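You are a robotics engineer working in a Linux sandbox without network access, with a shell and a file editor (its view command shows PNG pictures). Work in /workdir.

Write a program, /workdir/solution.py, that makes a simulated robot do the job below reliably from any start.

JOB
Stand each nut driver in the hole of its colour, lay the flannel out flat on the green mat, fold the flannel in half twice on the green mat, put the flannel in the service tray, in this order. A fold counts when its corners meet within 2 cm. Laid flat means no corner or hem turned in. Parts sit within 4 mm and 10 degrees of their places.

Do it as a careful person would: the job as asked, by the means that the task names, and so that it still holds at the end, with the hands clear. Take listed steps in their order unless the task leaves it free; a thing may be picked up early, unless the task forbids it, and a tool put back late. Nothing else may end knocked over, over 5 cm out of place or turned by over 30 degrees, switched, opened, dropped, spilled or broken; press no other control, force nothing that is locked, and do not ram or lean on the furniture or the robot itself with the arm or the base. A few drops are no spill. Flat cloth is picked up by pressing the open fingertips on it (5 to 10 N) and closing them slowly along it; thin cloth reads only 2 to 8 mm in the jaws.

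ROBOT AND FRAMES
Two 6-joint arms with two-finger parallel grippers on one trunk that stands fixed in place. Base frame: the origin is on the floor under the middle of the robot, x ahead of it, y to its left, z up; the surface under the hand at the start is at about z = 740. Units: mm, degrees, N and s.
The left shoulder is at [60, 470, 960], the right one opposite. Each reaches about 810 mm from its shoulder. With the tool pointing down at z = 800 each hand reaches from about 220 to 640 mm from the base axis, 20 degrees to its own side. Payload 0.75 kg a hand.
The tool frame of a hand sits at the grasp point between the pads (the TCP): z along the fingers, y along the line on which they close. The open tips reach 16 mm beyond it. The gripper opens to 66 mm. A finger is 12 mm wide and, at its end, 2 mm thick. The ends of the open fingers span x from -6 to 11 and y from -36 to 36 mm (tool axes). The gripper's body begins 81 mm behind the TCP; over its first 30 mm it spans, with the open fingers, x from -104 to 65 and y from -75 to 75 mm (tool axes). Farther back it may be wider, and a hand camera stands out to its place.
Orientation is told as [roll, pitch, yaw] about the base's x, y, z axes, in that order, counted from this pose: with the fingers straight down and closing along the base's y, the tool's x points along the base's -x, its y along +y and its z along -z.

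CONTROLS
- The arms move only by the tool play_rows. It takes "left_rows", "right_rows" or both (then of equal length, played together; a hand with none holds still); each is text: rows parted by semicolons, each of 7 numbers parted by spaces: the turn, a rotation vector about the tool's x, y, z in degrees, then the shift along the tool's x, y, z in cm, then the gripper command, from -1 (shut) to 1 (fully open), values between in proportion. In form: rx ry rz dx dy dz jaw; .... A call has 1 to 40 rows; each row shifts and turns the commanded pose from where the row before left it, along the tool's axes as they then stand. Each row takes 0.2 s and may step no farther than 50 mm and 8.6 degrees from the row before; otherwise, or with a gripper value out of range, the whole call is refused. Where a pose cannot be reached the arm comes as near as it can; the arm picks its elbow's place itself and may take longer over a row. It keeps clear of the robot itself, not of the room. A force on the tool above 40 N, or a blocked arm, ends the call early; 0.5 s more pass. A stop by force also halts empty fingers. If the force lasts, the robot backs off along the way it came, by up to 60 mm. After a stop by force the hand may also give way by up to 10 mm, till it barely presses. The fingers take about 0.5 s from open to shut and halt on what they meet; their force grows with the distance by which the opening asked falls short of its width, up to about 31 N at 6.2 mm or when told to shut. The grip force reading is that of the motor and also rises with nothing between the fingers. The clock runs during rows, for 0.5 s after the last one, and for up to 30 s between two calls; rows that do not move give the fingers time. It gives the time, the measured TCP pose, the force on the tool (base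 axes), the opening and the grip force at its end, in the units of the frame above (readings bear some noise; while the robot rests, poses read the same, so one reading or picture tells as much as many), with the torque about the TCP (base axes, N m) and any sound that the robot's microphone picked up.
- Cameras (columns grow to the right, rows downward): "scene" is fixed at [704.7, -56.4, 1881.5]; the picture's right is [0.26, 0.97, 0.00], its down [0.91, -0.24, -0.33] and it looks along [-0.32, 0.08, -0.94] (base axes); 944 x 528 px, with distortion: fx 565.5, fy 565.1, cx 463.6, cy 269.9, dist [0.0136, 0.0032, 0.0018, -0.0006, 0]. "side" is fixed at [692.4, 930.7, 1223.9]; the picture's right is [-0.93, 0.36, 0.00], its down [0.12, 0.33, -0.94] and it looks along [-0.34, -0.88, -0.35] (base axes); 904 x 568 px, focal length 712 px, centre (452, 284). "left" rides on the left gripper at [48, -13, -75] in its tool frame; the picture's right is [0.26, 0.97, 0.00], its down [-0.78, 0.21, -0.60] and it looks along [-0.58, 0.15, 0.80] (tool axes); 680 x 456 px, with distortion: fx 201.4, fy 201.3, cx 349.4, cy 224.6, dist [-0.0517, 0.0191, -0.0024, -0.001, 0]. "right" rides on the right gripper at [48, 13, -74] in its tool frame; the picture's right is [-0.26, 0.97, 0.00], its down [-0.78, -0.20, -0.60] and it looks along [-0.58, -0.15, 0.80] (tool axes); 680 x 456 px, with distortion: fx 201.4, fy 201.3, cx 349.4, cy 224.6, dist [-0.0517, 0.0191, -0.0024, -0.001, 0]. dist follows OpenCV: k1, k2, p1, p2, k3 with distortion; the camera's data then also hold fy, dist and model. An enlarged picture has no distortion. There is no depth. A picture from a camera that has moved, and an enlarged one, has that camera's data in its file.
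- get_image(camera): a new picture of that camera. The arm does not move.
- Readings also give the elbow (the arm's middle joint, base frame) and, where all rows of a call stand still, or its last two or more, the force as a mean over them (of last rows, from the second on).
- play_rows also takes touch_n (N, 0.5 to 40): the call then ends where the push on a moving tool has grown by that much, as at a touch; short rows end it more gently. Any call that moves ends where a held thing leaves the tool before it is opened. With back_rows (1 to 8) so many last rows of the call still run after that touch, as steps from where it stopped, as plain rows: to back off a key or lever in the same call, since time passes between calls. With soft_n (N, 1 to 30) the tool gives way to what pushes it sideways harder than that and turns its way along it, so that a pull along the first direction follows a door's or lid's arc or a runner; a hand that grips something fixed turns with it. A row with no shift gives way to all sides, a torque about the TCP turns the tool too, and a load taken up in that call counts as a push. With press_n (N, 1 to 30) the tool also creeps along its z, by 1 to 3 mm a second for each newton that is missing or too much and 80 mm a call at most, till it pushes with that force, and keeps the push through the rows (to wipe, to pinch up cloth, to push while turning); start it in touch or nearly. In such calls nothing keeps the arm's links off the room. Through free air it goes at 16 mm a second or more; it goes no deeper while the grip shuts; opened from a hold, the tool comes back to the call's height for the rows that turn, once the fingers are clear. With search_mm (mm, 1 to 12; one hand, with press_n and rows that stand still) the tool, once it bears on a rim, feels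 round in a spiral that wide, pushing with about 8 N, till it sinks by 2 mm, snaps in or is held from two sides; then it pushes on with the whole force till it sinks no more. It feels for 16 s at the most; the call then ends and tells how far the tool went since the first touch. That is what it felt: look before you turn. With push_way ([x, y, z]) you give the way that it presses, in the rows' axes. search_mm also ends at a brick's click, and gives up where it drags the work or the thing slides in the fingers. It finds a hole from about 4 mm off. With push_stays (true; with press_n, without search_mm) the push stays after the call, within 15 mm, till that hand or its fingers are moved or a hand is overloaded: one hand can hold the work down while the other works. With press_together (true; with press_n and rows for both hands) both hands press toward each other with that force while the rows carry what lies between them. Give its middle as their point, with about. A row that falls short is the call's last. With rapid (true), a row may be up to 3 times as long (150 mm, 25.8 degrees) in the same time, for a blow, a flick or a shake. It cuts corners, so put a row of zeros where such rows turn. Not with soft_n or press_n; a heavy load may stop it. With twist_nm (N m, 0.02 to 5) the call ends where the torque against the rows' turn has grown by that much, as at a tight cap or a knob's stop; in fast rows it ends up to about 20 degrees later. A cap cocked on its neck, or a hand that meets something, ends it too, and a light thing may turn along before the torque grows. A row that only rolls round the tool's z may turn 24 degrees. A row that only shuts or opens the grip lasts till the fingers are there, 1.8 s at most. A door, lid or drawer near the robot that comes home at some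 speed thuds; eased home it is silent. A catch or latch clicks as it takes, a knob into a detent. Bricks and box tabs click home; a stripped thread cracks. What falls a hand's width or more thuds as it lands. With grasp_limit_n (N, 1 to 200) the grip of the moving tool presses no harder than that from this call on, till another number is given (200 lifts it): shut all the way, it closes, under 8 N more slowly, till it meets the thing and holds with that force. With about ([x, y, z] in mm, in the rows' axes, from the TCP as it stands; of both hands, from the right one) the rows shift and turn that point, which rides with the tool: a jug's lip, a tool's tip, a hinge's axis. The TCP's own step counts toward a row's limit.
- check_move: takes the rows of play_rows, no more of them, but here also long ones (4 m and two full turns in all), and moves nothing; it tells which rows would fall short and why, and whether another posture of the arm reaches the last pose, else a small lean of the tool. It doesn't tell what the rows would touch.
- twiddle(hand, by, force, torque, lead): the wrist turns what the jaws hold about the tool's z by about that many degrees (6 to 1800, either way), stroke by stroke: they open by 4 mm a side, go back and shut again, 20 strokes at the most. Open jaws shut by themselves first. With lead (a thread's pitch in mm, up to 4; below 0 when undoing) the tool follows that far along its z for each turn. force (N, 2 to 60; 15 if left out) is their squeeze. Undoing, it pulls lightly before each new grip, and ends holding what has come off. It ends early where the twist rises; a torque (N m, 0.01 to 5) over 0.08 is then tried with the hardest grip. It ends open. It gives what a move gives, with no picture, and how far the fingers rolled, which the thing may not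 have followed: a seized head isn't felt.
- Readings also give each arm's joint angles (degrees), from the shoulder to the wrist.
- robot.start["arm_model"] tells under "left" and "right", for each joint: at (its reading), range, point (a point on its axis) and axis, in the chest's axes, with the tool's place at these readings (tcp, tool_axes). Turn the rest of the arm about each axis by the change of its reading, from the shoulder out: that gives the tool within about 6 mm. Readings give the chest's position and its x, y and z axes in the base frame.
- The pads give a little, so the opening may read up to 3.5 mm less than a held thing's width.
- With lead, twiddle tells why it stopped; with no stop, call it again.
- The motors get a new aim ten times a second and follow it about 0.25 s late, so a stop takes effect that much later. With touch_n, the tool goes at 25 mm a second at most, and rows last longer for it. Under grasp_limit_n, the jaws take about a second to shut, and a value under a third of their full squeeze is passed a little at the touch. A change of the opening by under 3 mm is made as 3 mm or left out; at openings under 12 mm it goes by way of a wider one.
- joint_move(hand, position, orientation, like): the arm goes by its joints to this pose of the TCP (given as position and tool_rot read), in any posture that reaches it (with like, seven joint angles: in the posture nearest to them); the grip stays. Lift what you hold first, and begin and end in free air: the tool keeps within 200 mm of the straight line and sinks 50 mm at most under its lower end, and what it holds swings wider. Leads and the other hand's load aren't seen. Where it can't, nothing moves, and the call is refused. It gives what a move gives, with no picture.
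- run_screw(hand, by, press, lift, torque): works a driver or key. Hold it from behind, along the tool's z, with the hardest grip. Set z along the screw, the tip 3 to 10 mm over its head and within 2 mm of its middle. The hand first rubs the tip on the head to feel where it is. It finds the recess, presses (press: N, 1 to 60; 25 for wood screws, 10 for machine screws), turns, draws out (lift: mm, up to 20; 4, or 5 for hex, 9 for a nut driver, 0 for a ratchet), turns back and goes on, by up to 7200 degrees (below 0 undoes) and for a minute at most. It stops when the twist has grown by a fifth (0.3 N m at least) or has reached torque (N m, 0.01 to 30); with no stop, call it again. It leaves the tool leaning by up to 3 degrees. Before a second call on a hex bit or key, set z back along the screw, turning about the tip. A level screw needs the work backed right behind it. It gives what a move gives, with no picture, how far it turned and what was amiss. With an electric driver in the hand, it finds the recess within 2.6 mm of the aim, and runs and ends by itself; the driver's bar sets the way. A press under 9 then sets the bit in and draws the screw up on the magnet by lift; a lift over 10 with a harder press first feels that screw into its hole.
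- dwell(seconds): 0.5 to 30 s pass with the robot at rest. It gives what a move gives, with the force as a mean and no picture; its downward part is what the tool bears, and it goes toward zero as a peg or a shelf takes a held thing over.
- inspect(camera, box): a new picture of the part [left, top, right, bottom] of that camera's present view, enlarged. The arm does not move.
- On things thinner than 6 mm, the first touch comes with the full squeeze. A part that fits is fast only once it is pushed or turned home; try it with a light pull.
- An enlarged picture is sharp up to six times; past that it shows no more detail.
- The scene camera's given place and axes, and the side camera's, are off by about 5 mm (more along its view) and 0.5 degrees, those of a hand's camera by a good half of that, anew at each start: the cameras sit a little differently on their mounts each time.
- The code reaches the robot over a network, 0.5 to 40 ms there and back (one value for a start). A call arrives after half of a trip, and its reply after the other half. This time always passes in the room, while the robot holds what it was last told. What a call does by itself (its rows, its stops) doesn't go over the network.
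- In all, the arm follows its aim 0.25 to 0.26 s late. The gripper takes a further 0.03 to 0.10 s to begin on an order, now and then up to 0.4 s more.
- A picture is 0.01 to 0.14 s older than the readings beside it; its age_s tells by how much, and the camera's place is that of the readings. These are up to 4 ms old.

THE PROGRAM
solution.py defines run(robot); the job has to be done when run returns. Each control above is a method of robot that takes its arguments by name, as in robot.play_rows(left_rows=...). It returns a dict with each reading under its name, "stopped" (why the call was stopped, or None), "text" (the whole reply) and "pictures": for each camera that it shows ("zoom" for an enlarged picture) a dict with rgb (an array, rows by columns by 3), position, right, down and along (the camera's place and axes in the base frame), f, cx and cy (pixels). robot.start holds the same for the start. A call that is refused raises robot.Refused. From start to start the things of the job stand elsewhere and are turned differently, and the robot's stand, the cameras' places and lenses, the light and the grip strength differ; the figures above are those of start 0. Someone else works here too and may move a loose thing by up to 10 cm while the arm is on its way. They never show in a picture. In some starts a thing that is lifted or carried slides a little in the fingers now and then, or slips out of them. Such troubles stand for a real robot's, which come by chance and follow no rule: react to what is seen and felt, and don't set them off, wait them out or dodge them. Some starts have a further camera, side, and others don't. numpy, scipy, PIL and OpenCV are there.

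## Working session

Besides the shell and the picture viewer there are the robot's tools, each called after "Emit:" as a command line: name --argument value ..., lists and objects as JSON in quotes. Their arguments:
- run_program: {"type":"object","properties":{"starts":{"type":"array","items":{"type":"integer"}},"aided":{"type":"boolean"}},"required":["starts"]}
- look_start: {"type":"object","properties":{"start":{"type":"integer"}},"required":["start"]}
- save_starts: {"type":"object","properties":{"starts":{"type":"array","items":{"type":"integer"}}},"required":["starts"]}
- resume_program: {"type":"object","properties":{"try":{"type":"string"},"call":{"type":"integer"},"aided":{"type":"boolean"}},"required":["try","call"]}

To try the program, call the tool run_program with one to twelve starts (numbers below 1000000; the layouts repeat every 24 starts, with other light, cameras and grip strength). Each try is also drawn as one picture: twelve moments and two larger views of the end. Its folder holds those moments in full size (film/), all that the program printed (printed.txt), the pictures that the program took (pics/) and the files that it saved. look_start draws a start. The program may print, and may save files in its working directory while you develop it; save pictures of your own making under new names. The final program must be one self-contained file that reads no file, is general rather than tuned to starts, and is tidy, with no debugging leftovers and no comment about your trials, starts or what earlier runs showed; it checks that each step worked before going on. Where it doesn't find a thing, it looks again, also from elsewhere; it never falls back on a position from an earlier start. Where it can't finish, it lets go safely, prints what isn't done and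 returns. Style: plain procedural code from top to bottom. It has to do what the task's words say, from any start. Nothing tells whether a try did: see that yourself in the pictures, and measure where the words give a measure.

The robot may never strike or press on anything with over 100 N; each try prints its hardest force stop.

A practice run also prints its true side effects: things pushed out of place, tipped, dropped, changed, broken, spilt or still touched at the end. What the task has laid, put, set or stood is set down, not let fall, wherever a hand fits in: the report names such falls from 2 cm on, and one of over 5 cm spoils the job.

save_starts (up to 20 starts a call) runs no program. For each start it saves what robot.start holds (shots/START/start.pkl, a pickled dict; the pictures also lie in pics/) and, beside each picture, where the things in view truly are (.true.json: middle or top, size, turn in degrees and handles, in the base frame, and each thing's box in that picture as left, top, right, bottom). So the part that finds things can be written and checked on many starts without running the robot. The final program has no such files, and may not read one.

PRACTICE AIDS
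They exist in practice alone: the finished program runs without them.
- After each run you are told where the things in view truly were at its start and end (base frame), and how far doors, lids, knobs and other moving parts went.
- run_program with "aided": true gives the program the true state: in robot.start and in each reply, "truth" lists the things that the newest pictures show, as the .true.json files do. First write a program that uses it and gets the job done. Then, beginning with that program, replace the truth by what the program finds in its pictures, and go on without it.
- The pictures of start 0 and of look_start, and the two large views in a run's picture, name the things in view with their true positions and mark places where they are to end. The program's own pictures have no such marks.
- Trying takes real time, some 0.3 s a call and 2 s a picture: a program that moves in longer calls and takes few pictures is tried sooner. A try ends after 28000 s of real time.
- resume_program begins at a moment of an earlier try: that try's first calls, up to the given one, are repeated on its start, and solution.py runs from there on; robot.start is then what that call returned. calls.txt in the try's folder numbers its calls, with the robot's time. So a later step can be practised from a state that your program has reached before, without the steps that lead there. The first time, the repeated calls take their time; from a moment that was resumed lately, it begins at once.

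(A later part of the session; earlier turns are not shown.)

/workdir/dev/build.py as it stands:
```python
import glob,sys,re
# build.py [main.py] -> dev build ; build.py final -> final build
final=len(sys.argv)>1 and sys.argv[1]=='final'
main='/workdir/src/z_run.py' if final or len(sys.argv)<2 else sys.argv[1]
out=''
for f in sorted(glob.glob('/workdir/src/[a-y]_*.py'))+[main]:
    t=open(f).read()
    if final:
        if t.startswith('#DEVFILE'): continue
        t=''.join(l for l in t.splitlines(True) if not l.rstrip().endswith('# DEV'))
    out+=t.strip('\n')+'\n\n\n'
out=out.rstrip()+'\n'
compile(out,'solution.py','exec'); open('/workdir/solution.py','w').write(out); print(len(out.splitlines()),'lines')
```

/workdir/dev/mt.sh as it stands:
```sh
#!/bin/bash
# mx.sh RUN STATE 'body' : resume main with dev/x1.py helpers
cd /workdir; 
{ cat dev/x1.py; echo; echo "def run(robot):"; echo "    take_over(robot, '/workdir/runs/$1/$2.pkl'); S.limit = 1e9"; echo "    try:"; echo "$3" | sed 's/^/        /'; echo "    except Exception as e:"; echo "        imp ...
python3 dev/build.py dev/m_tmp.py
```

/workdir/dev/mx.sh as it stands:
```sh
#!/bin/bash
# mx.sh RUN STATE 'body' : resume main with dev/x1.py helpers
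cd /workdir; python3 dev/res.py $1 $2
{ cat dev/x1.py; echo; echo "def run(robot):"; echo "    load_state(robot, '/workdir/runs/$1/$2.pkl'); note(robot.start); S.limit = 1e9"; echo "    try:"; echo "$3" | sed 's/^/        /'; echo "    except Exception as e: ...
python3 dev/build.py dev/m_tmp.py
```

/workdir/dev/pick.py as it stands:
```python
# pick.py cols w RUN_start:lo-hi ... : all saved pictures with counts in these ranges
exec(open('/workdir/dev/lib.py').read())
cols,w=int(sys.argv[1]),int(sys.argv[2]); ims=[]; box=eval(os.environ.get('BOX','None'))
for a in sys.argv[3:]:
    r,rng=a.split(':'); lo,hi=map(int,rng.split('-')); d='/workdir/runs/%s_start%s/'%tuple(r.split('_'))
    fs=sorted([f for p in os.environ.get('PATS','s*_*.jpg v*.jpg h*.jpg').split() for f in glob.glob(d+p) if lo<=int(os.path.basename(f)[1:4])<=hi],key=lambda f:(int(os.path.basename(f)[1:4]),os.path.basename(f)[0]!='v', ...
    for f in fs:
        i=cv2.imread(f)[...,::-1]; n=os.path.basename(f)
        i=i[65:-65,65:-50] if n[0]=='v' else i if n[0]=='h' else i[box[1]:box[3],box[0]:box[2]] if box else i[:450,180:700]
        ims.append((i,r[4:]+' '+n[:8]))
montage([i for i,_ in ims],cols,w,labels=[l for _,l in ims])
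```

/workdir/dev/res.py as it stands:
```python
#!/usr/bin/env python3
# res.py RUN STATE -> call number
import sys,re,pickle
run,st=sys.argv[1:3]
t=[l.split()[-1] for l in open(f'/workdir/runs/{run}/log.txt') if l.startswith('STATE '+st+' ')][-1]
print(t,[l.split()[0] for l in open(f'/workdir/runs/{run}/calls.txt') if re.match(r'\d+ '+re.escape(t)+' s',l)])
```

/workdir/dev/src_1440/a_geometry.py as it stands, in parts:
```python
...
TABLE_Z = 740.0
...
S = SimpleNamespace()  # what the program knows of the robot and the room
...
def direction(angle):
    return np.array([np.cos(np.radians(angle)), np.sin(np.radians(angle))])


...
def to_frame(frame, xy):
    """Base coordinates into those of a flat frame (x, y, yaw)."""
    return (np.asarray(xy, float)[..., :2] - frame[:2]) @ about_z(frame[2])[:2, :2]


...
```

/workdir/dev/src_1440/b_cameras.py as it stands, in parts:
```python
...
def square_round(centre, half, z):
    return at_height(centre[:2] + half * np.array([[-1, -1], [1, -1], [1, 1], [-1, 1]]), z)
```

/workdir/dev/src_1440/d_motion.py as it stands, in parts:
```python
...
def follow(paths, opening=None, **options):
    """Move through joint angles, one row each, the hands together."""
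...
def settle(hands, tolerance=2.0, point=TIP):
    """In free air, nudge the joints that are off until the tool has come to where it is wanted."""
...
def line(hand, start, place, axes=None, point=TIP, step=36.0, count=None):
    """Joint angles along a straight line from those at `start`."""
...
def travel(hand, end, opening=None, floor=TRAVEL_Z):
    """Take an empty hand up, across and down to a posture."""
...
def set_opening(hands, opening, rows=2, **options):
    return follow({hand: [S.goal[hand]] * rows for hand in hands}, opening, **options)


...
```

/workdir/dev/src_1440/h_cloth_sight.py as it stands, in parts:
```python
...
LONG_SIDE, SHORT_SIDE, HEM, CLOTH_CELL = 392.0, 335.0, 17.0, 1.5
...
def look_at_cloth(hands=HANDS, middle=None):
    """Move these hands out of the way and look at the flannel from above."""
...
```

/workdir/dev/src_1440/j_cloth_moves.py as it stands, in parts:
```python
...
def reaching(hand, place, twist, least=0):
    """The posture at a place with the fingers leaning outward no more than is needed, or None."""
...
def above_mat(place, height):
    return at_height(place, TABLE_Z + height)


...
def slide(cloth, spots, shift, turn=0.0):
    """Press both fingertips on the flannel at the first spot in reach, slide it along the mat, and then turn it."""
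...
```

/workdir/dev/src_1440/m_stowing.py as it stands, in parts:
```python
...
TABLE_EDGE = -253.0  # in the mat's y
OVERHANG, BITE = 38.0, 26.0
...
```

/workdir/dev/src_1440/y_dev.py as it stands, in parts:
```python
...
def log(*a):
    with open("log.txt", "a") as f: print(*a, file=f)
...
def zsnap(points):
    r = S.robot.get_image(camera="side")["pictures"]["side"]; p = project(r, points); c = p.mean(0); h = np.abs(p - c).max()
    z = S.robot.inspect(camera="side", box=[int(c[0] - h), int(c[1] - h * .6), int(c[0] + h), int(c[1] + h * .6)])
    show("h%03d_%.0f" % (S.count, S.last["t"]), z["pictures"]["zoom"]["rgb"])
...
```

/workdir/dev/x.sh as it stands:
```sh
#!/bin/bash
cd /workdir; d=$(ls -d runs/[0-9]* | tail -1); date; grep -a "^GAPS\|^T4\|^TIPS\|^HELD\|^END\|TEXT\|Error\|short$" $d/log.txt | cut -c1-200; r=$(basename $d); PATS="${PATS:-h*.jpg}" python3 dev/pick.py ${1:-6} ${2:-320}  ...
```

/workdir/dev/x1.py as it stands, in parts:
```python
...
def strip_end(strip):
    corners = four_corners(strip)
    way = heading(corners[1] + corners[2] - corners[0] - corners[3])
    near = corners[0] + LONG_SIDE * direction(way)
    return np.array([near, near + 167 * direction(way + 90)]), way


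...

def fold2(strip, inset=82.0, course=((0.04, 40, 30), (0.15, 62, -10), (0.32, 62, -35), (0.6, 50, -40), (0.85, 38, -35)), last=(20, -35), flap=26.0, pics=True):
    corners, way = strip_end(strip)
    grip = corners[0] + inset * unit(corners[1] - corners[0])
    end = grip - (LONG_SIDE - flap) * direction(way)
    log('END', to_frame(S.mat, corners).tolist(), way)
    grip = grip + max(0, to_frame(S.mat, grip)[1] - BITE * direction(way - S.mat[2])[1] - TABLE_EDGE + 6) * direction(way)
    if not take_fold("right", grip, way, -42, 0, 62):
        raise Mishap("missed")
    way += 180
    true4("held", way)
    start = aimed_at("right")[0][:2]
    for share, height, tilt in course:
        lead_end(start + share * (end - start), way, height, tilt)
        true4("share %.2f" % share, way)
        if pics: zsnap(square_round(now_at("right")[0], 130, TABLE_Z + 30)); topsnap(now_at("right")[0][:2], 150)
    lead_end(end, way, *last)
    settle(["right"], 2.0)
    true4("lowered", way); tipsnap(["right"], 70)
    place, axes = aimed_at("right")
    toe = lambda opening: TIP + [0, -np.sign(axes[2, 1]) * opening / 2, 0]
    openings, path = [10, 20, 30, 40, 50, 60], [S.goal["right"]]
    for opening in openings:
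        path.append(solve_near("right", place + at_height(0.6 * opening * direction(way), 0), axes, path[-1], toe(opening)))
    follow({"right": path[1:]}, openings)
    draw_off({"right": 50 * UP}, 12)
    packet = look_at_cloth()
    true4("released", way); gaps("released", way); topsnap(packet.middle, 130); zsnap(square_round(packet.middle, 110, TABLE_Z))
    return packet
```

Emit:
resume_program --try "runs/094_start5" --call 205 --aided true

```text
start 5: the program ran to its end; ended at 345 s after 59 calls; force stops 0; side effects: none; picture: runs/096_start5/film.png
truly, at the start (base frame, mm): service tray middle [513.0, 232.0, 769.0], turned -90.0 degrees; red nut driver middle [494.0, 163.0, 756.0], turned -90.0 degrees; orange nut driver middle [493.0, 347.0, 756.0], turned -90.0 degrees; yellow nut driver middle [493.0, 117.0, 756.0], turned -90.0 degrees; green nut driver middle [493.0, 255.0, 756.0], turned -90.0 degrees; blue nut driver middle [494.0, 301.0, 756.0], turned -90.0 degrees; black nut driver middle [493.0, 209.0, 756.0], turned -90.0 degrees; flannel middle [542.0, -197.0, 764.0], its own corners [[618.0, -202.0, 741.0], [539.0, -300.0, 741.0], [455.0, -277.0, 743.0], [613.0, -91.0, 741.0]], 19% lying open; green mat top [540.0, -178.0, 740.0], turned -90.0 degrees; service tray top [492.0, 232.0, 746.0], turned -90.0 degrees
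truly, at the end (base frame, mm): service tray middle [513.0, 232.0, 769.0], turned -90.0 degrees; red nut driver middle [494.0, 163.0, 756.0], turned -90.0 degrees; orange nut driver middle [493.0, 347.0, 756.0], turned -90.0 degrees; yellow nut driver middle [493.0, 117.0, 756.0], turned -90.0 degrees; green nut driver middle [493.0, 255.0, 756.0], turned -90.0 degrees; blue nut driver middle [494.0, 301.0, 756.0], turned -90.0 degrees; black nut driver middle [493.0, 209.0, 756.0], turned -90.0 degrees; flannel middle [425.0, -153.0, 746.0], its own corners [[492.0, -54.0, 741.0], [485.0, -67.0, 754.0], [504.0, -55.0, 758.0], [519.0, -74.0, 741.0]], 26% lying open; green mat top [540.0, -178.0, 740.0], turned -90.0 degrees; service tray top [492.0, 232.0, 746.0], turned -90.0 degrees; folded blue work t-shirt middle [564.0, 571.0, 769.0], turned -89.0 degrees; folded blue work t-shirt middle [581.0, 576.0, 749.0], turned -91.0 degrees
```

```bash
cd /workdir; bash dev/x.sh
```

```text
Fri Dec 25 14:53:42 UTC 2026
END [[-181.20131119837401, -286.3983230038887], [-14.293366874132674, -280.85412590638833]] -88.56698635233946
TIPS [ 72 -22  -8] [66.0]
TIPS [ 62 -27 -42] [66.0]
HELD fold 2.2 31.3
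GAPS2 held [370, -10, 17] [396, 15, 17] [3, 21, 11] 3d 396 xy 396
TIPS [ 63 -18 -11] [2.2]
T4 held tip [-106, -260, 6] [[-49, 116, 1], [-42, -277, -5], [-21, -279, -16], [-23, 91, 1]]
T4 share 0.04 tip [-106, -246, 40] [[-49, 116, 1], [-49, -270, 33], [-30, -283, 27], [-23, 91, 1]]
T4 share 0.15 tip [-109, -207, 62] [[-49, 116, 1], [-53, -229, 79], [-36, -243, 82], [-23, 91, 1]]
T4 share 0.32 tip [-112, -149, 60] [[-49, 116, 1], [-51, -122, 68], [-67, -89, 28], [-23, 91, 1]]
T4 share 0.60 tip [-116, -55, 48] [[-49, 116, 1], [-56, -26, 51], [-57, 1, 17], [-23, 92, 1]]
T4 share 0.85 tip [-118, 31, 34] [[-49, 116, 1], [-56, 57, 43], [-45, 81, 16], [-23, 91, 3]]
T4 lowered tip [-118, 82, 18] [[-47, 129, 1], [-58, 108, 31], [-41, 130, 12], [-20, 109, 1]]
TIPS [60 25 12] [2.2]
T4 released tip [-285, -290, 255] [[-47, 129, 1], [-54, 115, 14], [-35, 128, 18], [-20, 109, 1]]
GAPS2 released [-13, 7, 13] [-1, -12, 17] [-21, -26, 0] 3d 37 xy 35
```

View /workdir/dev/v.jpg

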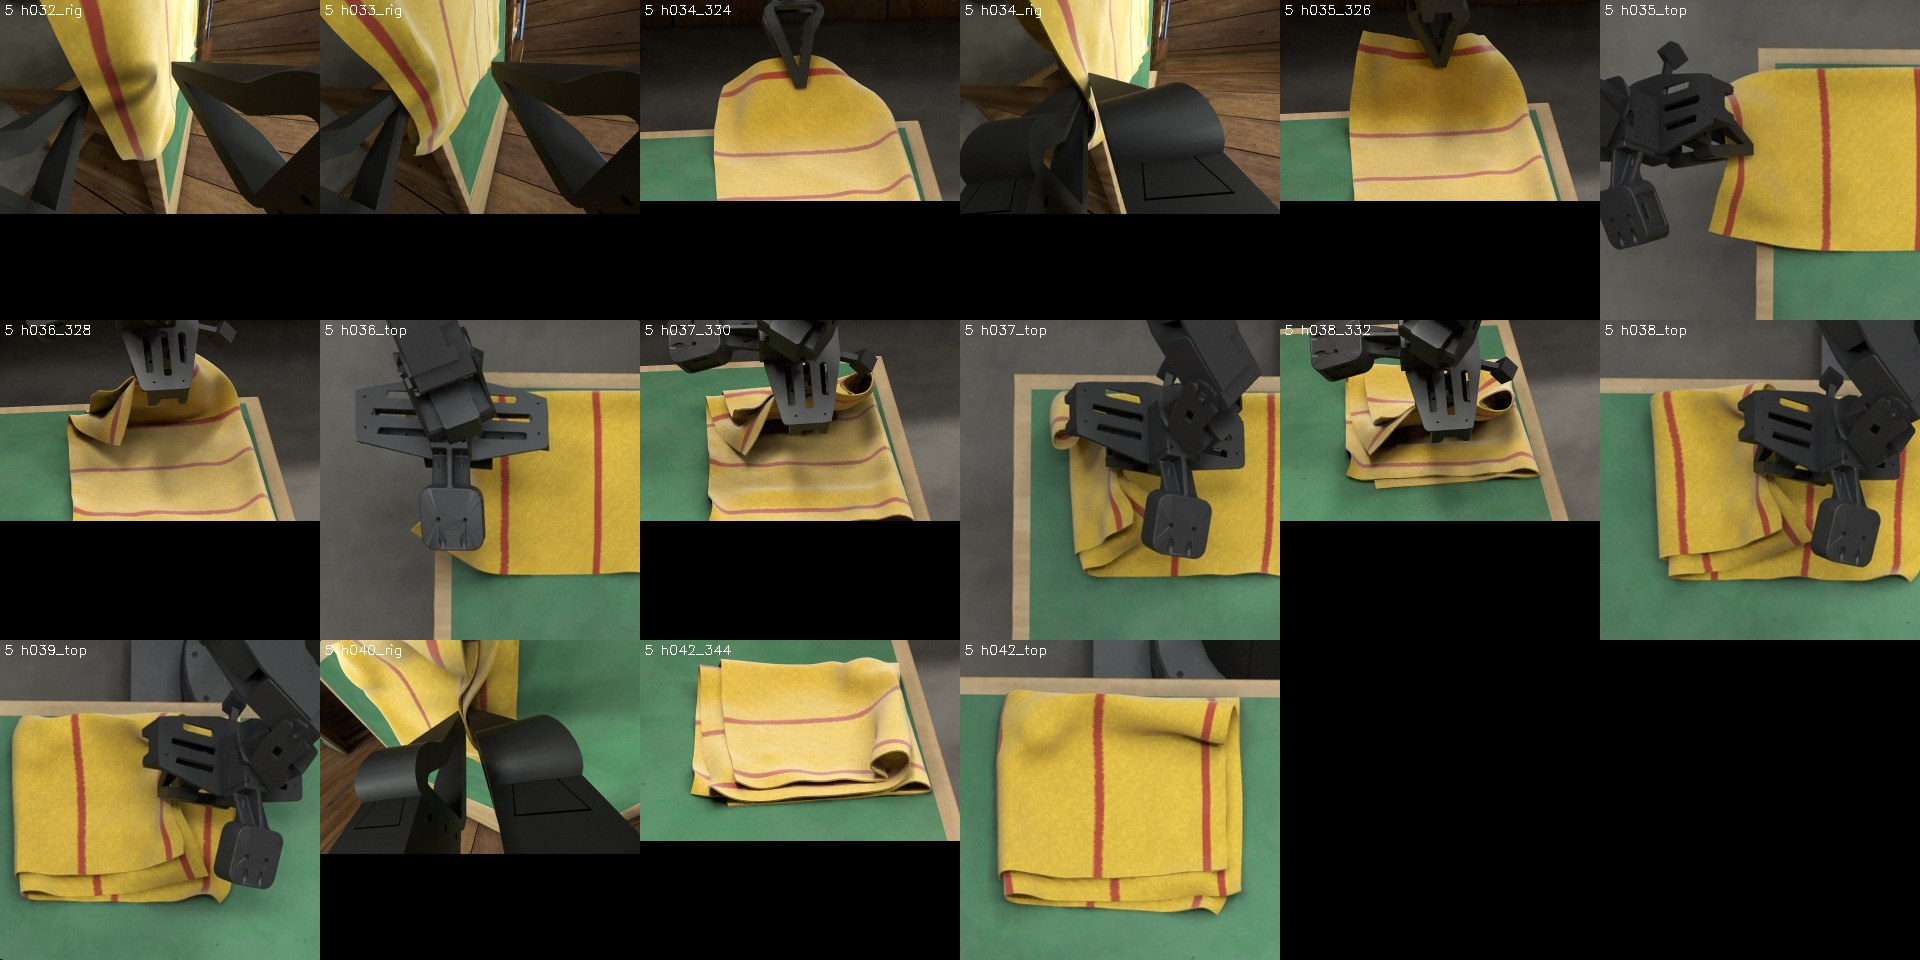

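```bash
cd /workdir; bash dev/mt.sh 094_start5 fold1 'strip = look_at_cloth(); fold2(strip, 70.0, ((0.02, 24, 25), (0.07, 38, -20), (0.17, 46, -55), (0.4, 46, -52), (0.7, 46, -40), (0.97, 46, -30)), (22, -25), 30.0); save_state("fold2")'
```

```text
2627 lines
```

Emit:
resume_program --try "runs/094_start5" --call 205 --aided true

```text
start 5: the program ran to its end; ended at 348 s after 66 calls; force stops 0; side effects: none; picture: runs/097_start5/film.png
truly, at the start (base frame, mm): service tray middle [513.0, 232.0, 769.0], turned -90.0 degrees; red nut driver middle [494.0, 163.0, 756.0], turned -90.0 degrees; orange nut driver middle [493.0, 347.0, 756.0], turned -90.0 degrees; yellow nut driver middle [493.0, 117.0, 756.0], turned -90.0 degrees; green nut driver middle [493.0, 255.0, 756.0], turned -90.0 degrees; blue nut driver middle [494.0, 301.0, 756.0], turned -90.0 degrees; black nut driver middle [493.0, 209.0, 756.0], turned -90.0 degrees; flannel middle [542.0, -197.0, 764.0], its own corners [[618.0, -202.0, 741.0], [539.0, -300.0, 741.0], [455.0, -277.0, 743.0], [613.0, -91.0, 741.0]], 19% lying open; green mat top [540.0, -178.0, 740.0], turned -90.0 degrees; service tray top [492.0, 232.0, 746.0], turned -90.0 degrees
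truly, at the end (base frame, mm): service tray middle [513.0, 232.0, 769.0], turned -90.0 degrees; red nut driver middle [494.0, 163.0, 756.0], turned -90.0 degrees; orange nut driver middle [493.0, 347.0, 756.0], turned -90.0 degrees; yellow nut driver middle [493.0, 117.0, 756.0], turned -90.0 degrees; green nut driver middle [493.0, 255.0, 756.0], turned -90.0 degrees; blue nut driver middle [494.0, 301.0, 756.0], turned -90.0 degrees; black nut driver middle [493.0, 209.0, 756.0], turned -90.0 degrees; flannel middle [426.0, -164.0, 747.0], its own corners [[490.0, -66.0, 741.0], [484.0, -75.0, 752.0], [501.0, -54.0, 750.0], [518.0, -87.0, 741.0]], 27% lying open; green mat top [540.0, -178.0, 740.0], turned -90.0 degrees; service tray top [492.0, 232.0, 746.0], turned -90.0 degrees; folded blue work t-shirt middle [564.0, 571.0, 769.0], turned -89.0 degrees; folded blue work t-shirt middle [581.0, 576.0, 749.0], turned -91.0 degrees
```

```bash
cd /workdir; PATS='h*_3*.jpg h*top.jpg' bash dev/x.sh 7 270
```

```text
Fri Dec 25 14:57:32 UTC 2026
END [[-181.20131119837401, -286.3983230038887], [-14.293366874132674, -280.85412590638833]] -88.56698635233946
TIPS [ 77 -21  -7] [66.0]
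TIPS [ 72 -25 -45] [66.0]
HELD fold 2.1 30.9
GAPS2 held [370, -10, 20] [396, 15, 20] [5, 22, 8] 3d 396 xy 396
TIPS [ 67 -15 -16] [2.1]
T4 held tip [-110, -261, 5] [[-49, 116, 1], [-43, -275, -11], [-21, -279, -19], [-23, 91, 1]]
T4 share 0.02 tip [-110, -253, 24] [[-49, 116, 1], [-47, -275, 17], [-26, -288, 14], [-23, 91, 2]]
T4 share 0.07 tip [-113, -235, 38] [[-49, 116, 1], [-47, -247, 55], [-28, -259, 62], [-23, 91, 2]]
T4 share 0.17 tip [-113, -200, 44] [[-49, 116, 1], [-47, -169, 44], [-45, -138, 15], [-23, 91, 2]]
T4 share 0.40 tip [-116, -124, 45] [[-49, 116, 1], [-53, -93, 35], [-43, -68, 17], [-23, 91, 1]]
T4 share 0.70 tip [-121, -25, 44] [[-49, 116, 1], [-58, 7, 43], [-38, 31, 37], [-23, 91, 1]]
T4 share 0.97 tip [-125, 67, 43] [[-49, 116, 1], [-60, 92, 48], [-38, 114, 47], [-23, 91, 2]]
T4 lowered tip [-124, 77, 21] [[-49, 117, 1], [-59, 102, 29], [-36, 120, 32], [-21, 95, 1]]
TIPS [65 25  8] [2.1]
T4 released tip [-286, -290, 253] [[-49, 117, 1], [-55, 107, 12], [-38, 129, 10], [-21, 96, 1]]
GAPS2 released [-9, 6, 11] [12, -11, 9] [-22, -27, 0] 3d 38 xy 37
```

View /workdir/dev/v.jpg

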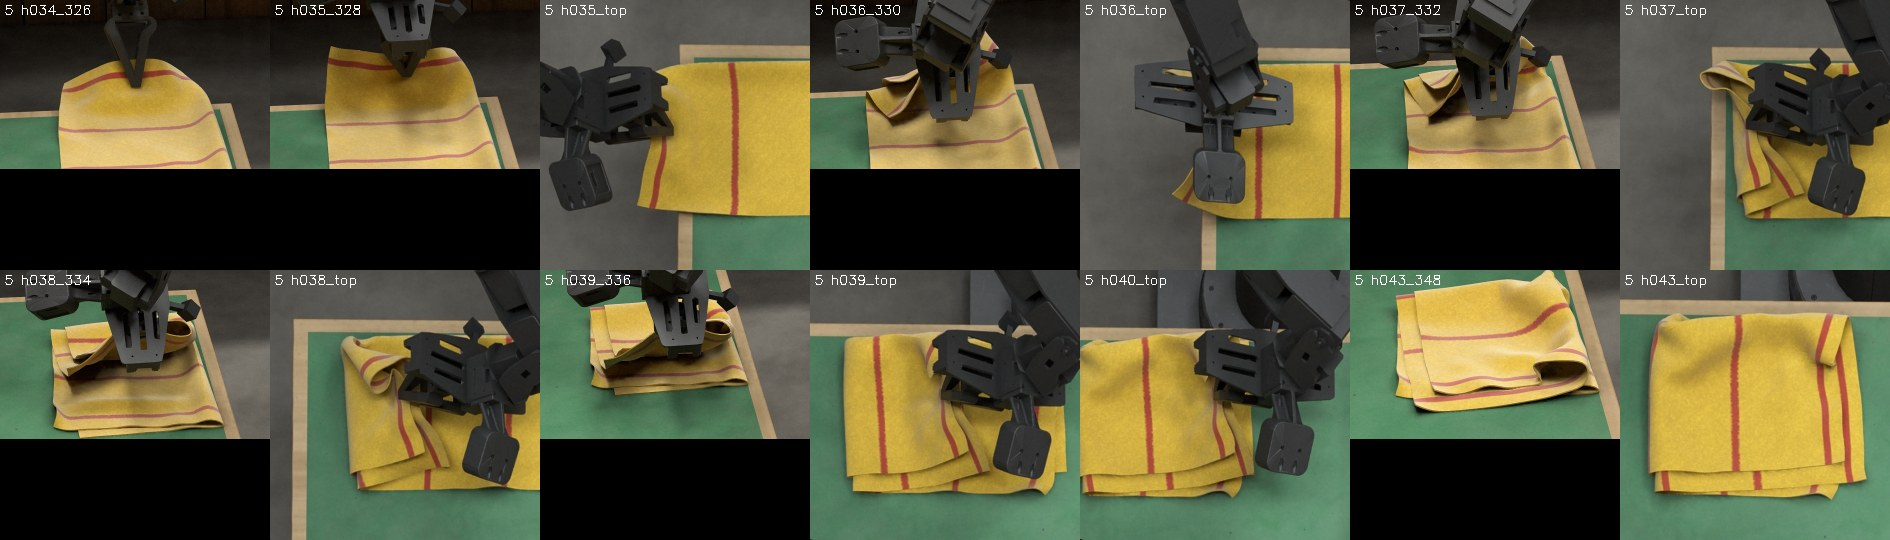

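```bash
cd /workdir; bash dev/mt.sh 094_start5 fold1 'strip = look_at_cloth(); fold2(strip, 45.0, ((0.02, 24, 25), (0.07, 38, -20), (0.17, 46, -55), (0.4, 46, -52), (0.7, 46, -40), (0.97, 46, -30)), (22, -25), 30.0); save_state("fold2")'
```

```text
2627 lines
```

Emit:
resume_program --try "runs/094_start5" --call 205 --aided true

```text
start 5: the program ran to its end; ended at 345 s after 62 calls; force stops 0; side effects: none; picture: runs/098_start5/film.png
truly, at the start (base frame, mm): service tray middle [513.0, 232.0, 769.0], turned -90.0 degrees; red nut driver middle [494.0, 163.0, 756.0], turned -90.0 degrees; orange nut driver middle [493.0, 347.0, 756.0], turned -90.0 degrees; yellow nut driver middle [493.0, 117.0, 756.0], turned -90.0 degrees; green nut driver middle [493.0, 255.0, 756.0], turned -90.0 degrees; blue nut driver middle [494.0, 301.0, 756.0], turned -90.0 degrees; black nut driver middle [493.0, 209.0, 756.0], turned -90.0 degrees; flannel middle [542.0, -197.0, 764.0], its own corners [[618.0, -202.0, 741.0], [539.0, -300.0, 741.0], [455.0, -277.0, 743.0], [613.0, -91.0, 741.0]], 19% lying open; green mat top [540.0, -178.0, 740.0], turned -90.0 degrees; service tray top [492.0, 232.0, 746.0], turned -90.0 degrees
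truly, at the end (base frame, mm): service tray middle [513.0, 232.0, 769.0], turned -90.0 degrees; red nut driver middle [494.0, 163.0, 756.0], turned -90.0 degrees; orange nut driver middle [493.0, 347.0, 756.0], turned -90.0 degrees; yellow nut driver middle [493.0, 117.0, 756.0], turned -90.0 degrees; green nut driver middle [493.0, 255.0, 756.0], turned -90.0 degrees; blue nut driver middle [494.0, 301.0, 756.0], turned -90.0 degrees; black nut driver middle [493.0, 209.0, 756.0], turned -90.0 degrees; flannel middle [425.0, -162.0, 746.0], its own corners [[489.0, -67.0, 741.0], [428.0, -172.0, 746.0], [499.0, -54.0, 753.0], [516.0, -87.0, 741.0]], 27% lying open; green mat top [540.0, -178.0, 740.0], turned -90.0 degrees; service tray top [492.0, 232.0, 746.0], turned -90.0 degrees; folded blue work t-shirt middle [564.0, 571.0, 769.0], turned -89.0 degrees; folded blue work t-shirt middle [581.0, 576.0, 749.0], turned -91.0 degrees
```

```bash
cd /workdir; PATS='h*_3*.jpg h*top.jpg' bash dev/x.sh 7 270
```

```text
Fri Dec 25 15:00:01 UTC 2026
END [[-181.20131119837401, -286.3983230038887], [-14.293366874132674, -280.85412590638833]] -88.56698635233946
TIPS [102 -22  -9] [66.0]
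TIPS [ 97 -25 -48] [66.0]
HELD fold 2.5 31.0
GAPS2 held [362, -10, 30] [387, 16, 29] [3, 28, 4] 3d 388 xy 387
TIPS [ 86 -10 -29] [2.5]
T4 held tip [-136, -259, 5] [[-50, 116, 1], [-49, -268, -24], [-21, -270, -28], [-23, 92, 2]]
T4 share 0.02 tip [-135, -252, 24] [[-50, 116, 1], [-50, -278, -10], [-26, -288, -1], [-23, 91, 2]]
T4 share 0.07 tip [-138, -235, 36] [[-50, 116, 1], [-58, -278, 6], [-31, -278, 47], [-24, 91, 2]]
T4 share 0.17 tip [-139, -200, 44] [[-50, 116, 1], [-70, -260, 34], [-47, -232, 87], [-24, 91, 2]]
T4 share 0.40 tip [-142, -125, 44] [[-50, 116, 1], [-88, -185, 24], [-45, -59, 12], [-24, 91, 2]]
T4 share 0.70 tip [-144, -24, 43] [[-50, 116, 1], [-99, -83, 11], [-42, 39, 20], [-24, 91, 1]]
T4 share 0.97 tip [-149, 65, 43] [[-51, 116, 1], [-106, 6, 7], [-41, 122, 29], [-24, 93, 1]]
T4 lowered tip [-149, 76, 22] [[-50, 117, 1], [-104, 12, 5], [-38, 127, 21], [-23, 96, 1]]
TIPS [ 44 -64 -16] [2.5]
T4 released tip [-284, -290, 252] [[-50, 116, 1], [-110, 10, 6], [-40, 129, 13], [-23, 96, 1]]
GAPS2 released [-103, 64, 5] [13, -10, 12] [-21, -26, 0] 3d 138 xy 138
```

View /workdir/dev/v.jpg

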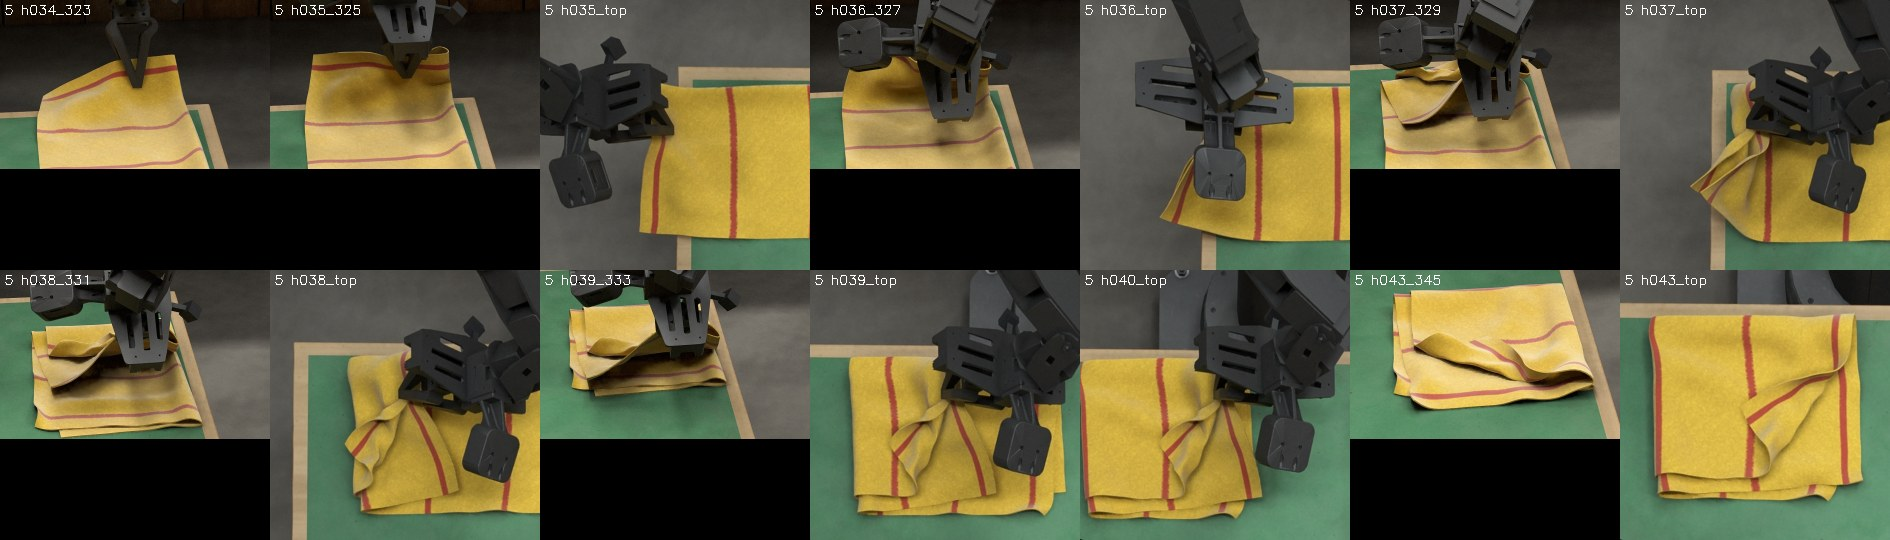

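```bash
cd /workdir; python3 - <<'EOF'
s=open('dev/x1.py').read()
s=s.replace("def fold2(strip, inset=82.0,","def fold2(strip, inset=82.0,")
s=s.replace('''    grip = grip + max(0, to_frame(S.mat, grip)[1] - BITE * direction(way - S.mat[2])[1] - TABLE_EDGE + 6) * direction(way)
''','''    bite = TABLE_EDGE - 5 - to_frame(S.mat, grip)[1]
    end = grip - (LONG_SIDE - bite - flap) * direction(way); log("END bite", bite)
    grip = grip + (BITE - bite) * direction(way)
''')
s+='''

def pat(hand, spots):
    path = [reaching(hand, above_mat(spots[0], -4), 0)]
    for spot in spots:
        for height in (30, 30, 18, 8, 0, -5, -5, 10, 24, 30):
            path += line(hand, path[-1], above_mat(spot, height), count=1)
    travel(hand, path[1], 0.0, TABLE_Z + 100)
    settle([hand], 2.0)
    follow({hand: path[1:] + line(hand, path[-1], above_mat(spots[-1], 70), count=2)})
    set_opening([hand], 30.0)


def back_on(strip, shift):
    corners, way = strip_end(strip)
    slide(strip, [corners.mean(0) - 300 * direction(way)], -shift * direction(way))
    strip = look_at_cloth()
    corners, way = strip_end(strip)
    pat("right", corners[0] + 10 * direction(way + 90) - np.array([[36], [55], [75], [100], [130], [165], [196]]) * direction(way))
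    strip = look_at_cloth(); zsnap(square_round(corners.mean(0), 130, TABLE_Z))
    return strip
'''
open('dev/x1.py','w').write(s)
EOF
bash dev/mt.sh 094_start5 fold1 'strip = back_on(look_at_cloth(), 8); save_state("edge"); fold2(strip, 78.0, ((0.01, 14, 30), (0.05, 26, -15), (0.13, 34, -50), (0.35, 42, -50), (0.7, 46, -40), (0.97, 46, -30)), (22, -25), 4.0); save_state("fold2")'
```

```text
2650 lines
```

Emit:
resume_program --try "runs/094_start5" --call 205 --aided true

```text
start 5: the program ran to its end; ended at 384 s after 82 calls; force stops 0; side effects: none; picture: runs/099_start5/film.png
truly, at the start (base frame, mm): service tray middle [513.0, 232.0, 769.0], turned -90.0 degrees; red nut driver middle [494.0, 163.0, 756.0], turned -90.0 degrees; orange nut driver middle [493.0, 347.0, 756.0], turned -90.0 degrees; yellow nut driver middle [493.0, 117.0, 756.0], turned -90.0 degrees; green nut driver middle [493.0, 255.0, 756.0], turned -90.0 degrees; blue nut driver middle [494.0, 301.0, 756.0], turned -90.0 degrees; black nut driver middle [493.0, 209.0, 756.0], turned -90.0 degrees; flannel middle [542.0, -197.0, 764.0], its own corners [[618.0, -202.0, 741.0], [539.0, -300.0, 741.0], [455.0, -277.0, 743.0], [613.0, -91.0, 741.0]], 19% lying open; green mat top [540.0, -178.0, 740.0], turned -90.0 degrees; service tray top [492.0, 232.0, 746.0], turned -90.0 degrees
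truly, at the end (base frame, mm): service tray middle [513.0, 232.0, 769.0], turned -90.0 degrees; red nut driver middle [494.0, 163.0, 756.0], turned -90.0 degrees; orange nut driver middle [493.0, 347.0, 756.0], turned -90.0 degrees; yellow nut driver middle [493.0, 117.0, 756.0], turned -90.0 degrees; green nut driver middle [493.0, 255.0, 756.0], turned -90.0 degrees; blue nut driver middle [494.0, 301.0, 756.0], turned -90.0 degrees; black nut driver middle [493.0, 209.0, 756.0], turned -90.0 degrees; flannel middle [424.0, -163.0, 745.0], its own corners [[490.0, -63.0, 741.0], [486.0, -74.0, 753.0], [507.0, -66.0, 756.0], [518.0, -81.0, 741.0]], 27% lying open; green mat top [540.0, -178.0, 740.0], turned -90.0 degrees; service tray top [492.0, 232.0, 746.0], turned -90.0 degrees; folded blue work t-shirt middle [564.0, 571.0, 769.0], turned -89.0 degrees; folded blue work t-shirt middle [581.0, 576.0, 749.0], turned -91.0 degrees
```

```bash
cd /workdir; PATS='h*_3*.jpg h*top.jpg' bash dev/x.sh 7 270
```

```text
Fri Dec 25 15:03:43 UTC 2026
END [[-203.77336481483758, -282.4784797994751], [-36.80210544963067, -285.5766318288012]] -91.53248751834076
END bite 25.925520867064563
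TIPS [ 71 -24  -3] [66.0]
TIPS [ 67 -28 -37] [66.0]
HELD fold 2.4 32.0
GAPS2 held [376, -8, 16] [401, 19, 15] [4, 18, 11] 3d 401 xy 401
TIPS [ 67 -19  -9] [2.4]
T4 held tip [-125, -259, 7] [[-50, 121, 1], [-57, -278, -3], [-39, -280, -14], [-24, 96, 2]]
T4 share 0.01 tip [-123, -256, 15] [[-50, 121, 1], [-58, -277, 10], [-39, -285, 6], [-24, 96, 2]]
T4 share 0.05 tip [-125, -242, 26] [[-49, 120, 1], [-60, -259, 41], [-44, -271, 42], [-23, 95, 1]]
T4 share 0.13 tip [-125, -215, 34] [[-49, 120, 1], [-57, -192, 39], [-47, -166, 20], [-23, 95, 1]]
T4 share 0.35 tip [-124, -143, 42] [[-49, 120, 1], [-64, -112, 30], [-49, -94, 15], [-23, 95, 2]]
T4 share 0.70 tip [-122, -26, 45] [[-49, 120, 1], [-58, 1, 46], [-46, 21, 23], [-23, 95, 2]]
T4 share 0.97 tip [-120, 64, 45] [[-49, 120, 1], [-55, 85, 54], [-39, 107, 35], [-24, 95, 2]]
T4 lowered tip [-118, 78, 25] [[-49, 120, 1], [-53, 102, 34], [-32, 115, 27], [-23, 99, 1]]
TIPS [65 24  9] [2.4]
T4 released tip [-287, -290, 256] [[-49, 120, 1], [-53, 108, 13], [-32, 117, 16], [-21, 102, 1]]
GAPS2 released [-11, 4, 12] [-3, -17, 15] [-17, -28, 0] 3d 35 xy 33
```

View /workdir/dev/v.jpg

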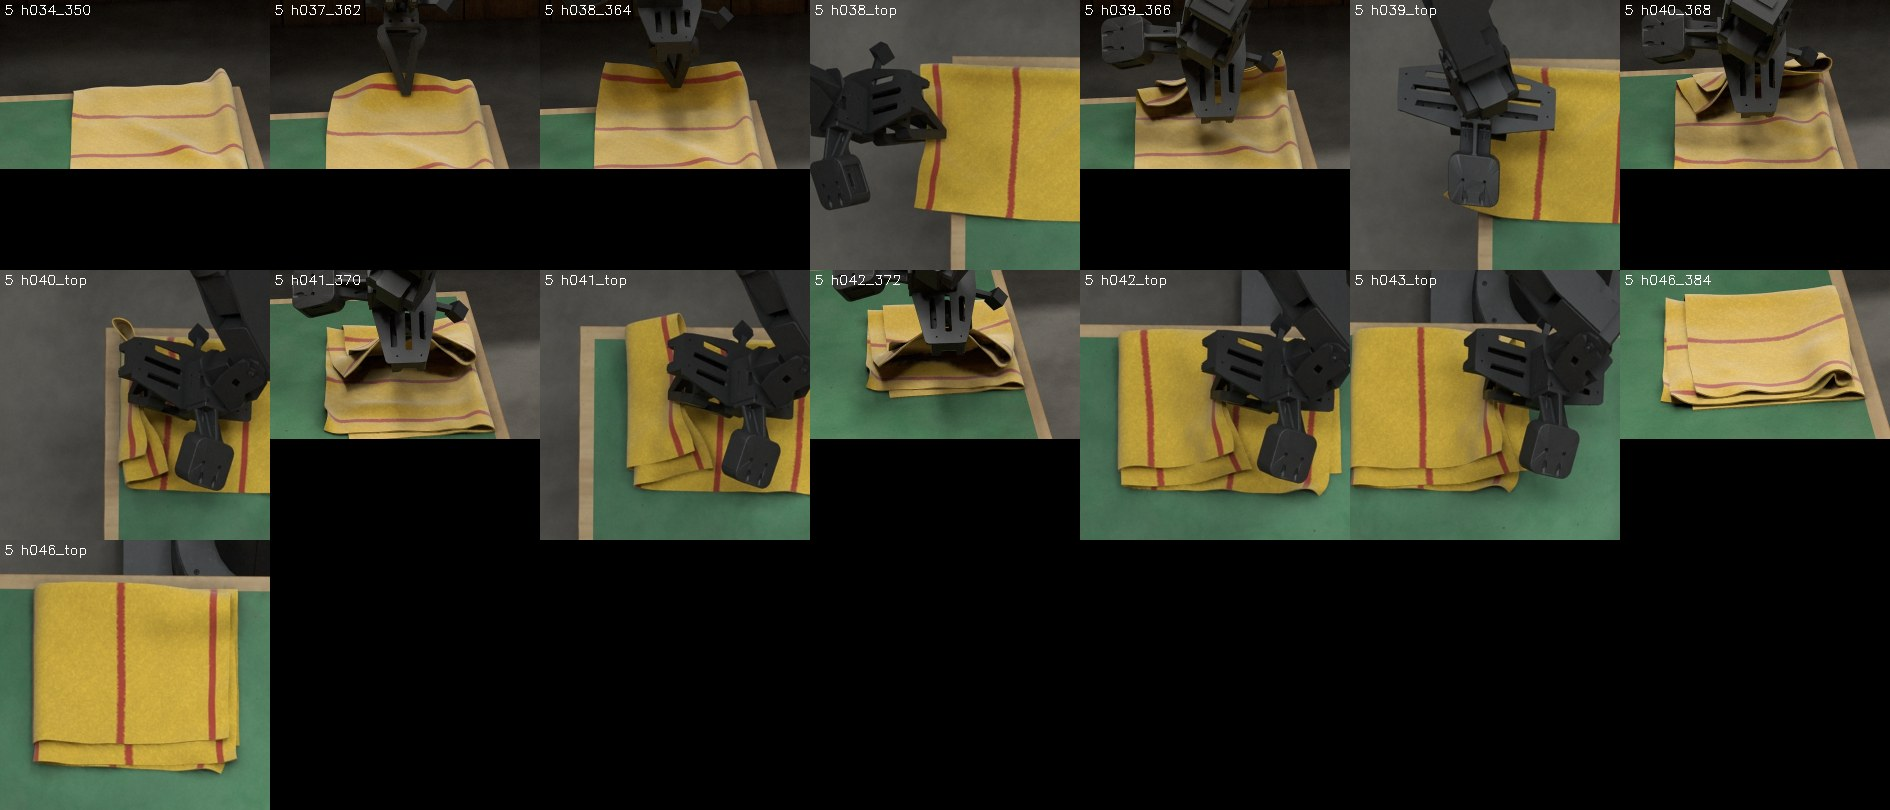

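```bash
cd /workdir; bash dev/mx.sh 099_start5 edge 'fold2(look_at_cloth(), 62.0, ((0.01, 14, 30), (0.05, 26, -15), (0.13, 34, -50), (0.35, 42, -35), (0.7, 46, -5), (0.97, 46, 10)), (22, 15), -4.0); save_state("fold2")'; PATS='v*.jpg' python3 dev/pick.py 8 240 093_92:0-999 093_86:0-80
```

```text
350.1 ['225', '226']
2650 lines
```

View /workdir/dev/v.jpg

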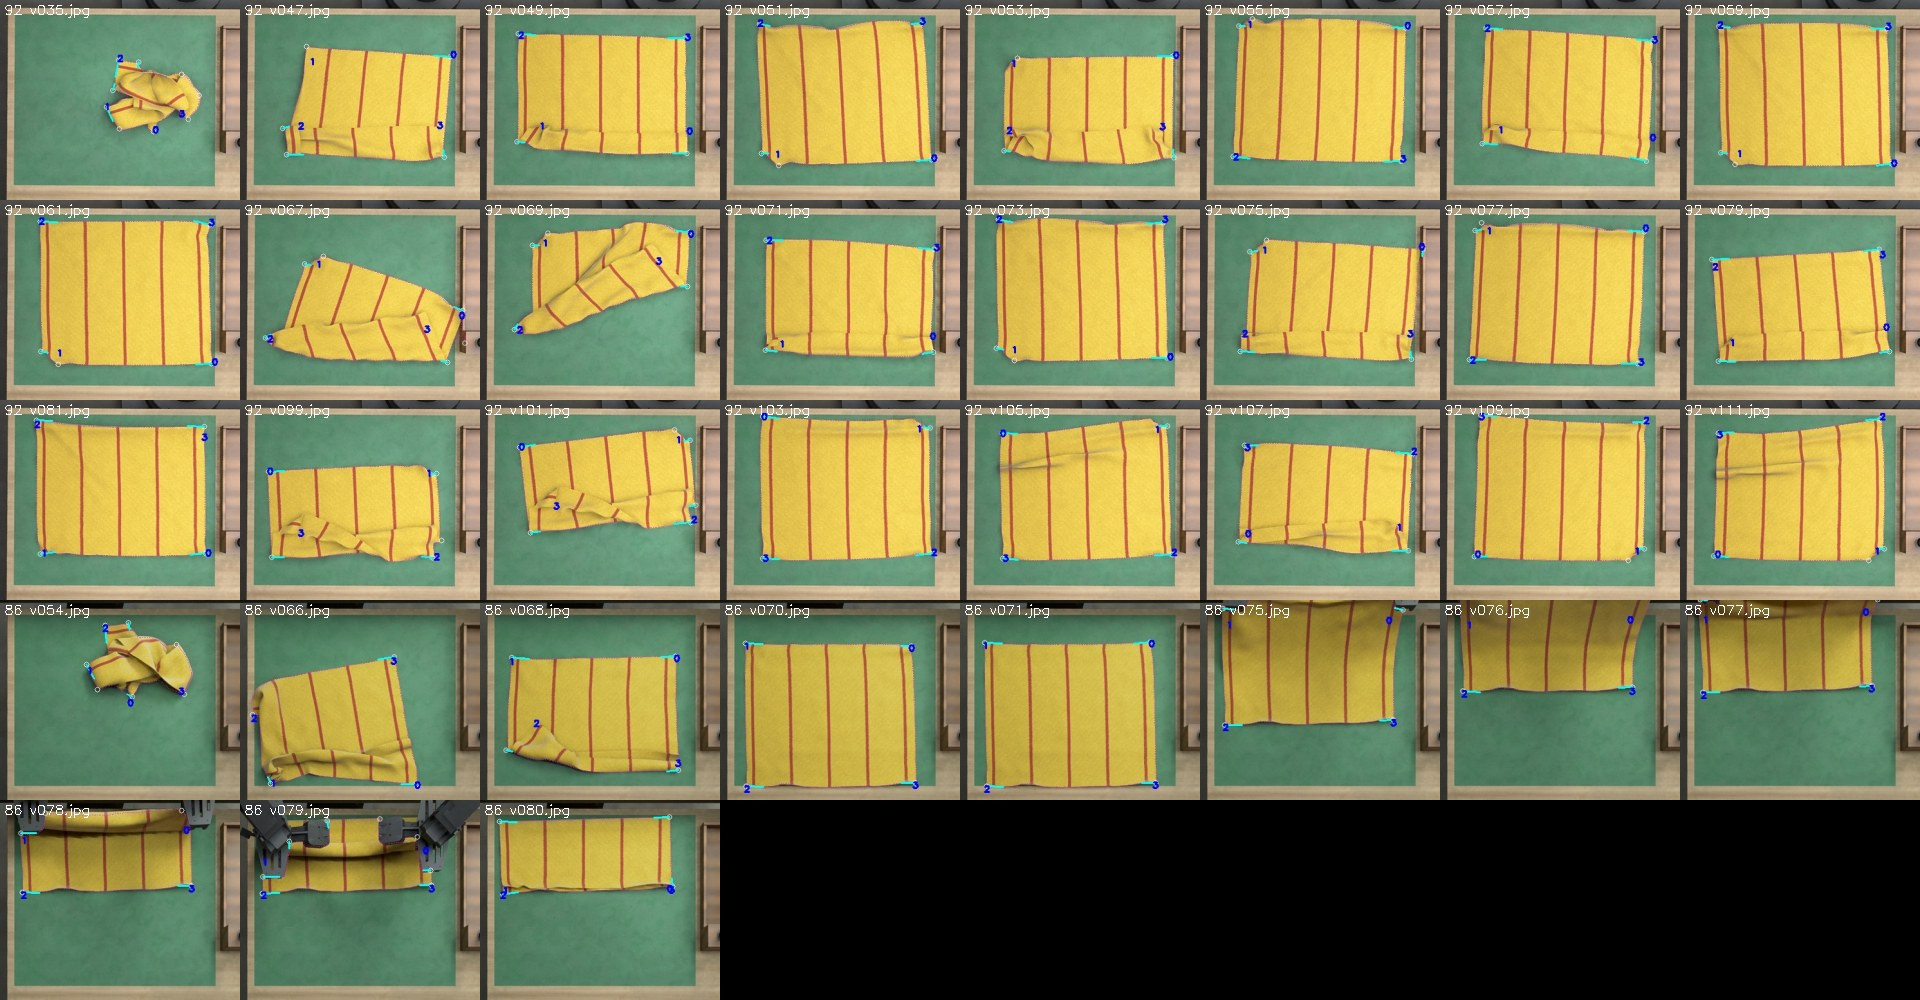

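Emit:
resume_program --try "runs/099_start5" --call 226 --aided true

```text
start 5: the program ran to its end; ended at 384 s after 60 calls; force stops 0; side effects: none; picture: runs/100_start5/film.png
truly, at the start (base frame, mm): service tray middle [513.0, 232.0, 769.0], turned -90.0 degrees; red nut driver middle [494.0, 163.0, 756.0], turned -90.0 degrees; orange nut driver middle [493.0, 347.0, 756.0], turned -90.0 degrees; yellow nut driver middle [493.0, 117.0, 756.0], turned -90.0 degrees; green nut driver middle [493.0, 255.0, 756.0], turned -90.0 degrees; blue nut driver middle [494.0, 301.0, 756.0], turned -90.0 degrees; black nut driver middle [493.0, 209.0, 756.0], turned -90.0 degrees; flannel middle [542.0, -197.0, 764.0], its own corners [[618.0, -202.0, 741.0], [539.0, -300.0, 741.0], [455.0, -277.0, 743.0], [613.0, -91.0, 741.0]], 19% lying open; green mat top [540.0, -178.0, 740.0], turned -90.0 degrees; service tray top [492.0, 232.0, 746.0], turned -90.0 degrees
truly, at the end (base frame, mm): service tray middle [513.0, 232.0, 769.0], turned -90.0 degrees; red nut driver middle [494.0, 163.0, 756.0], turned -90.0 degrees; orange nut driver middle [493.0, 347.0, 756.0], turned -90.0 degrees; yellow nut driver middle [493.0, 117.0, 756.0], turned -90.0 degrees; green nut driver middle [493.0, 255.0, 756.0], turned -90.0 degrees; blue nut driver middle [494.0, 301.0, 756.0], turned -90.0 degrees; black nut driver middle [493.0, 209.0, 756.0], turned -90.0 degrees; flannel middle [424.0, -151.0, 746.0], its own corners [[491.0, -62.0, 741.0], [486.0, -55.0, 750.0], [508.0, -42.0, 748.0], [518.0, -77.0, 741.0]], 27% lying open; green mat top [540.0, -178.0, 740.0], turned -90.0 degrees; service tray top [492.0, 232.0, 746.0], turned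 -90.0 degrees; folded blue work t-shirt middle [564.0, 571.0, 769.0], turned -89.0 degrees; folded blue work t-shirt middle [581.0, 576.0, 749.0], turned -91.0 degrees
```

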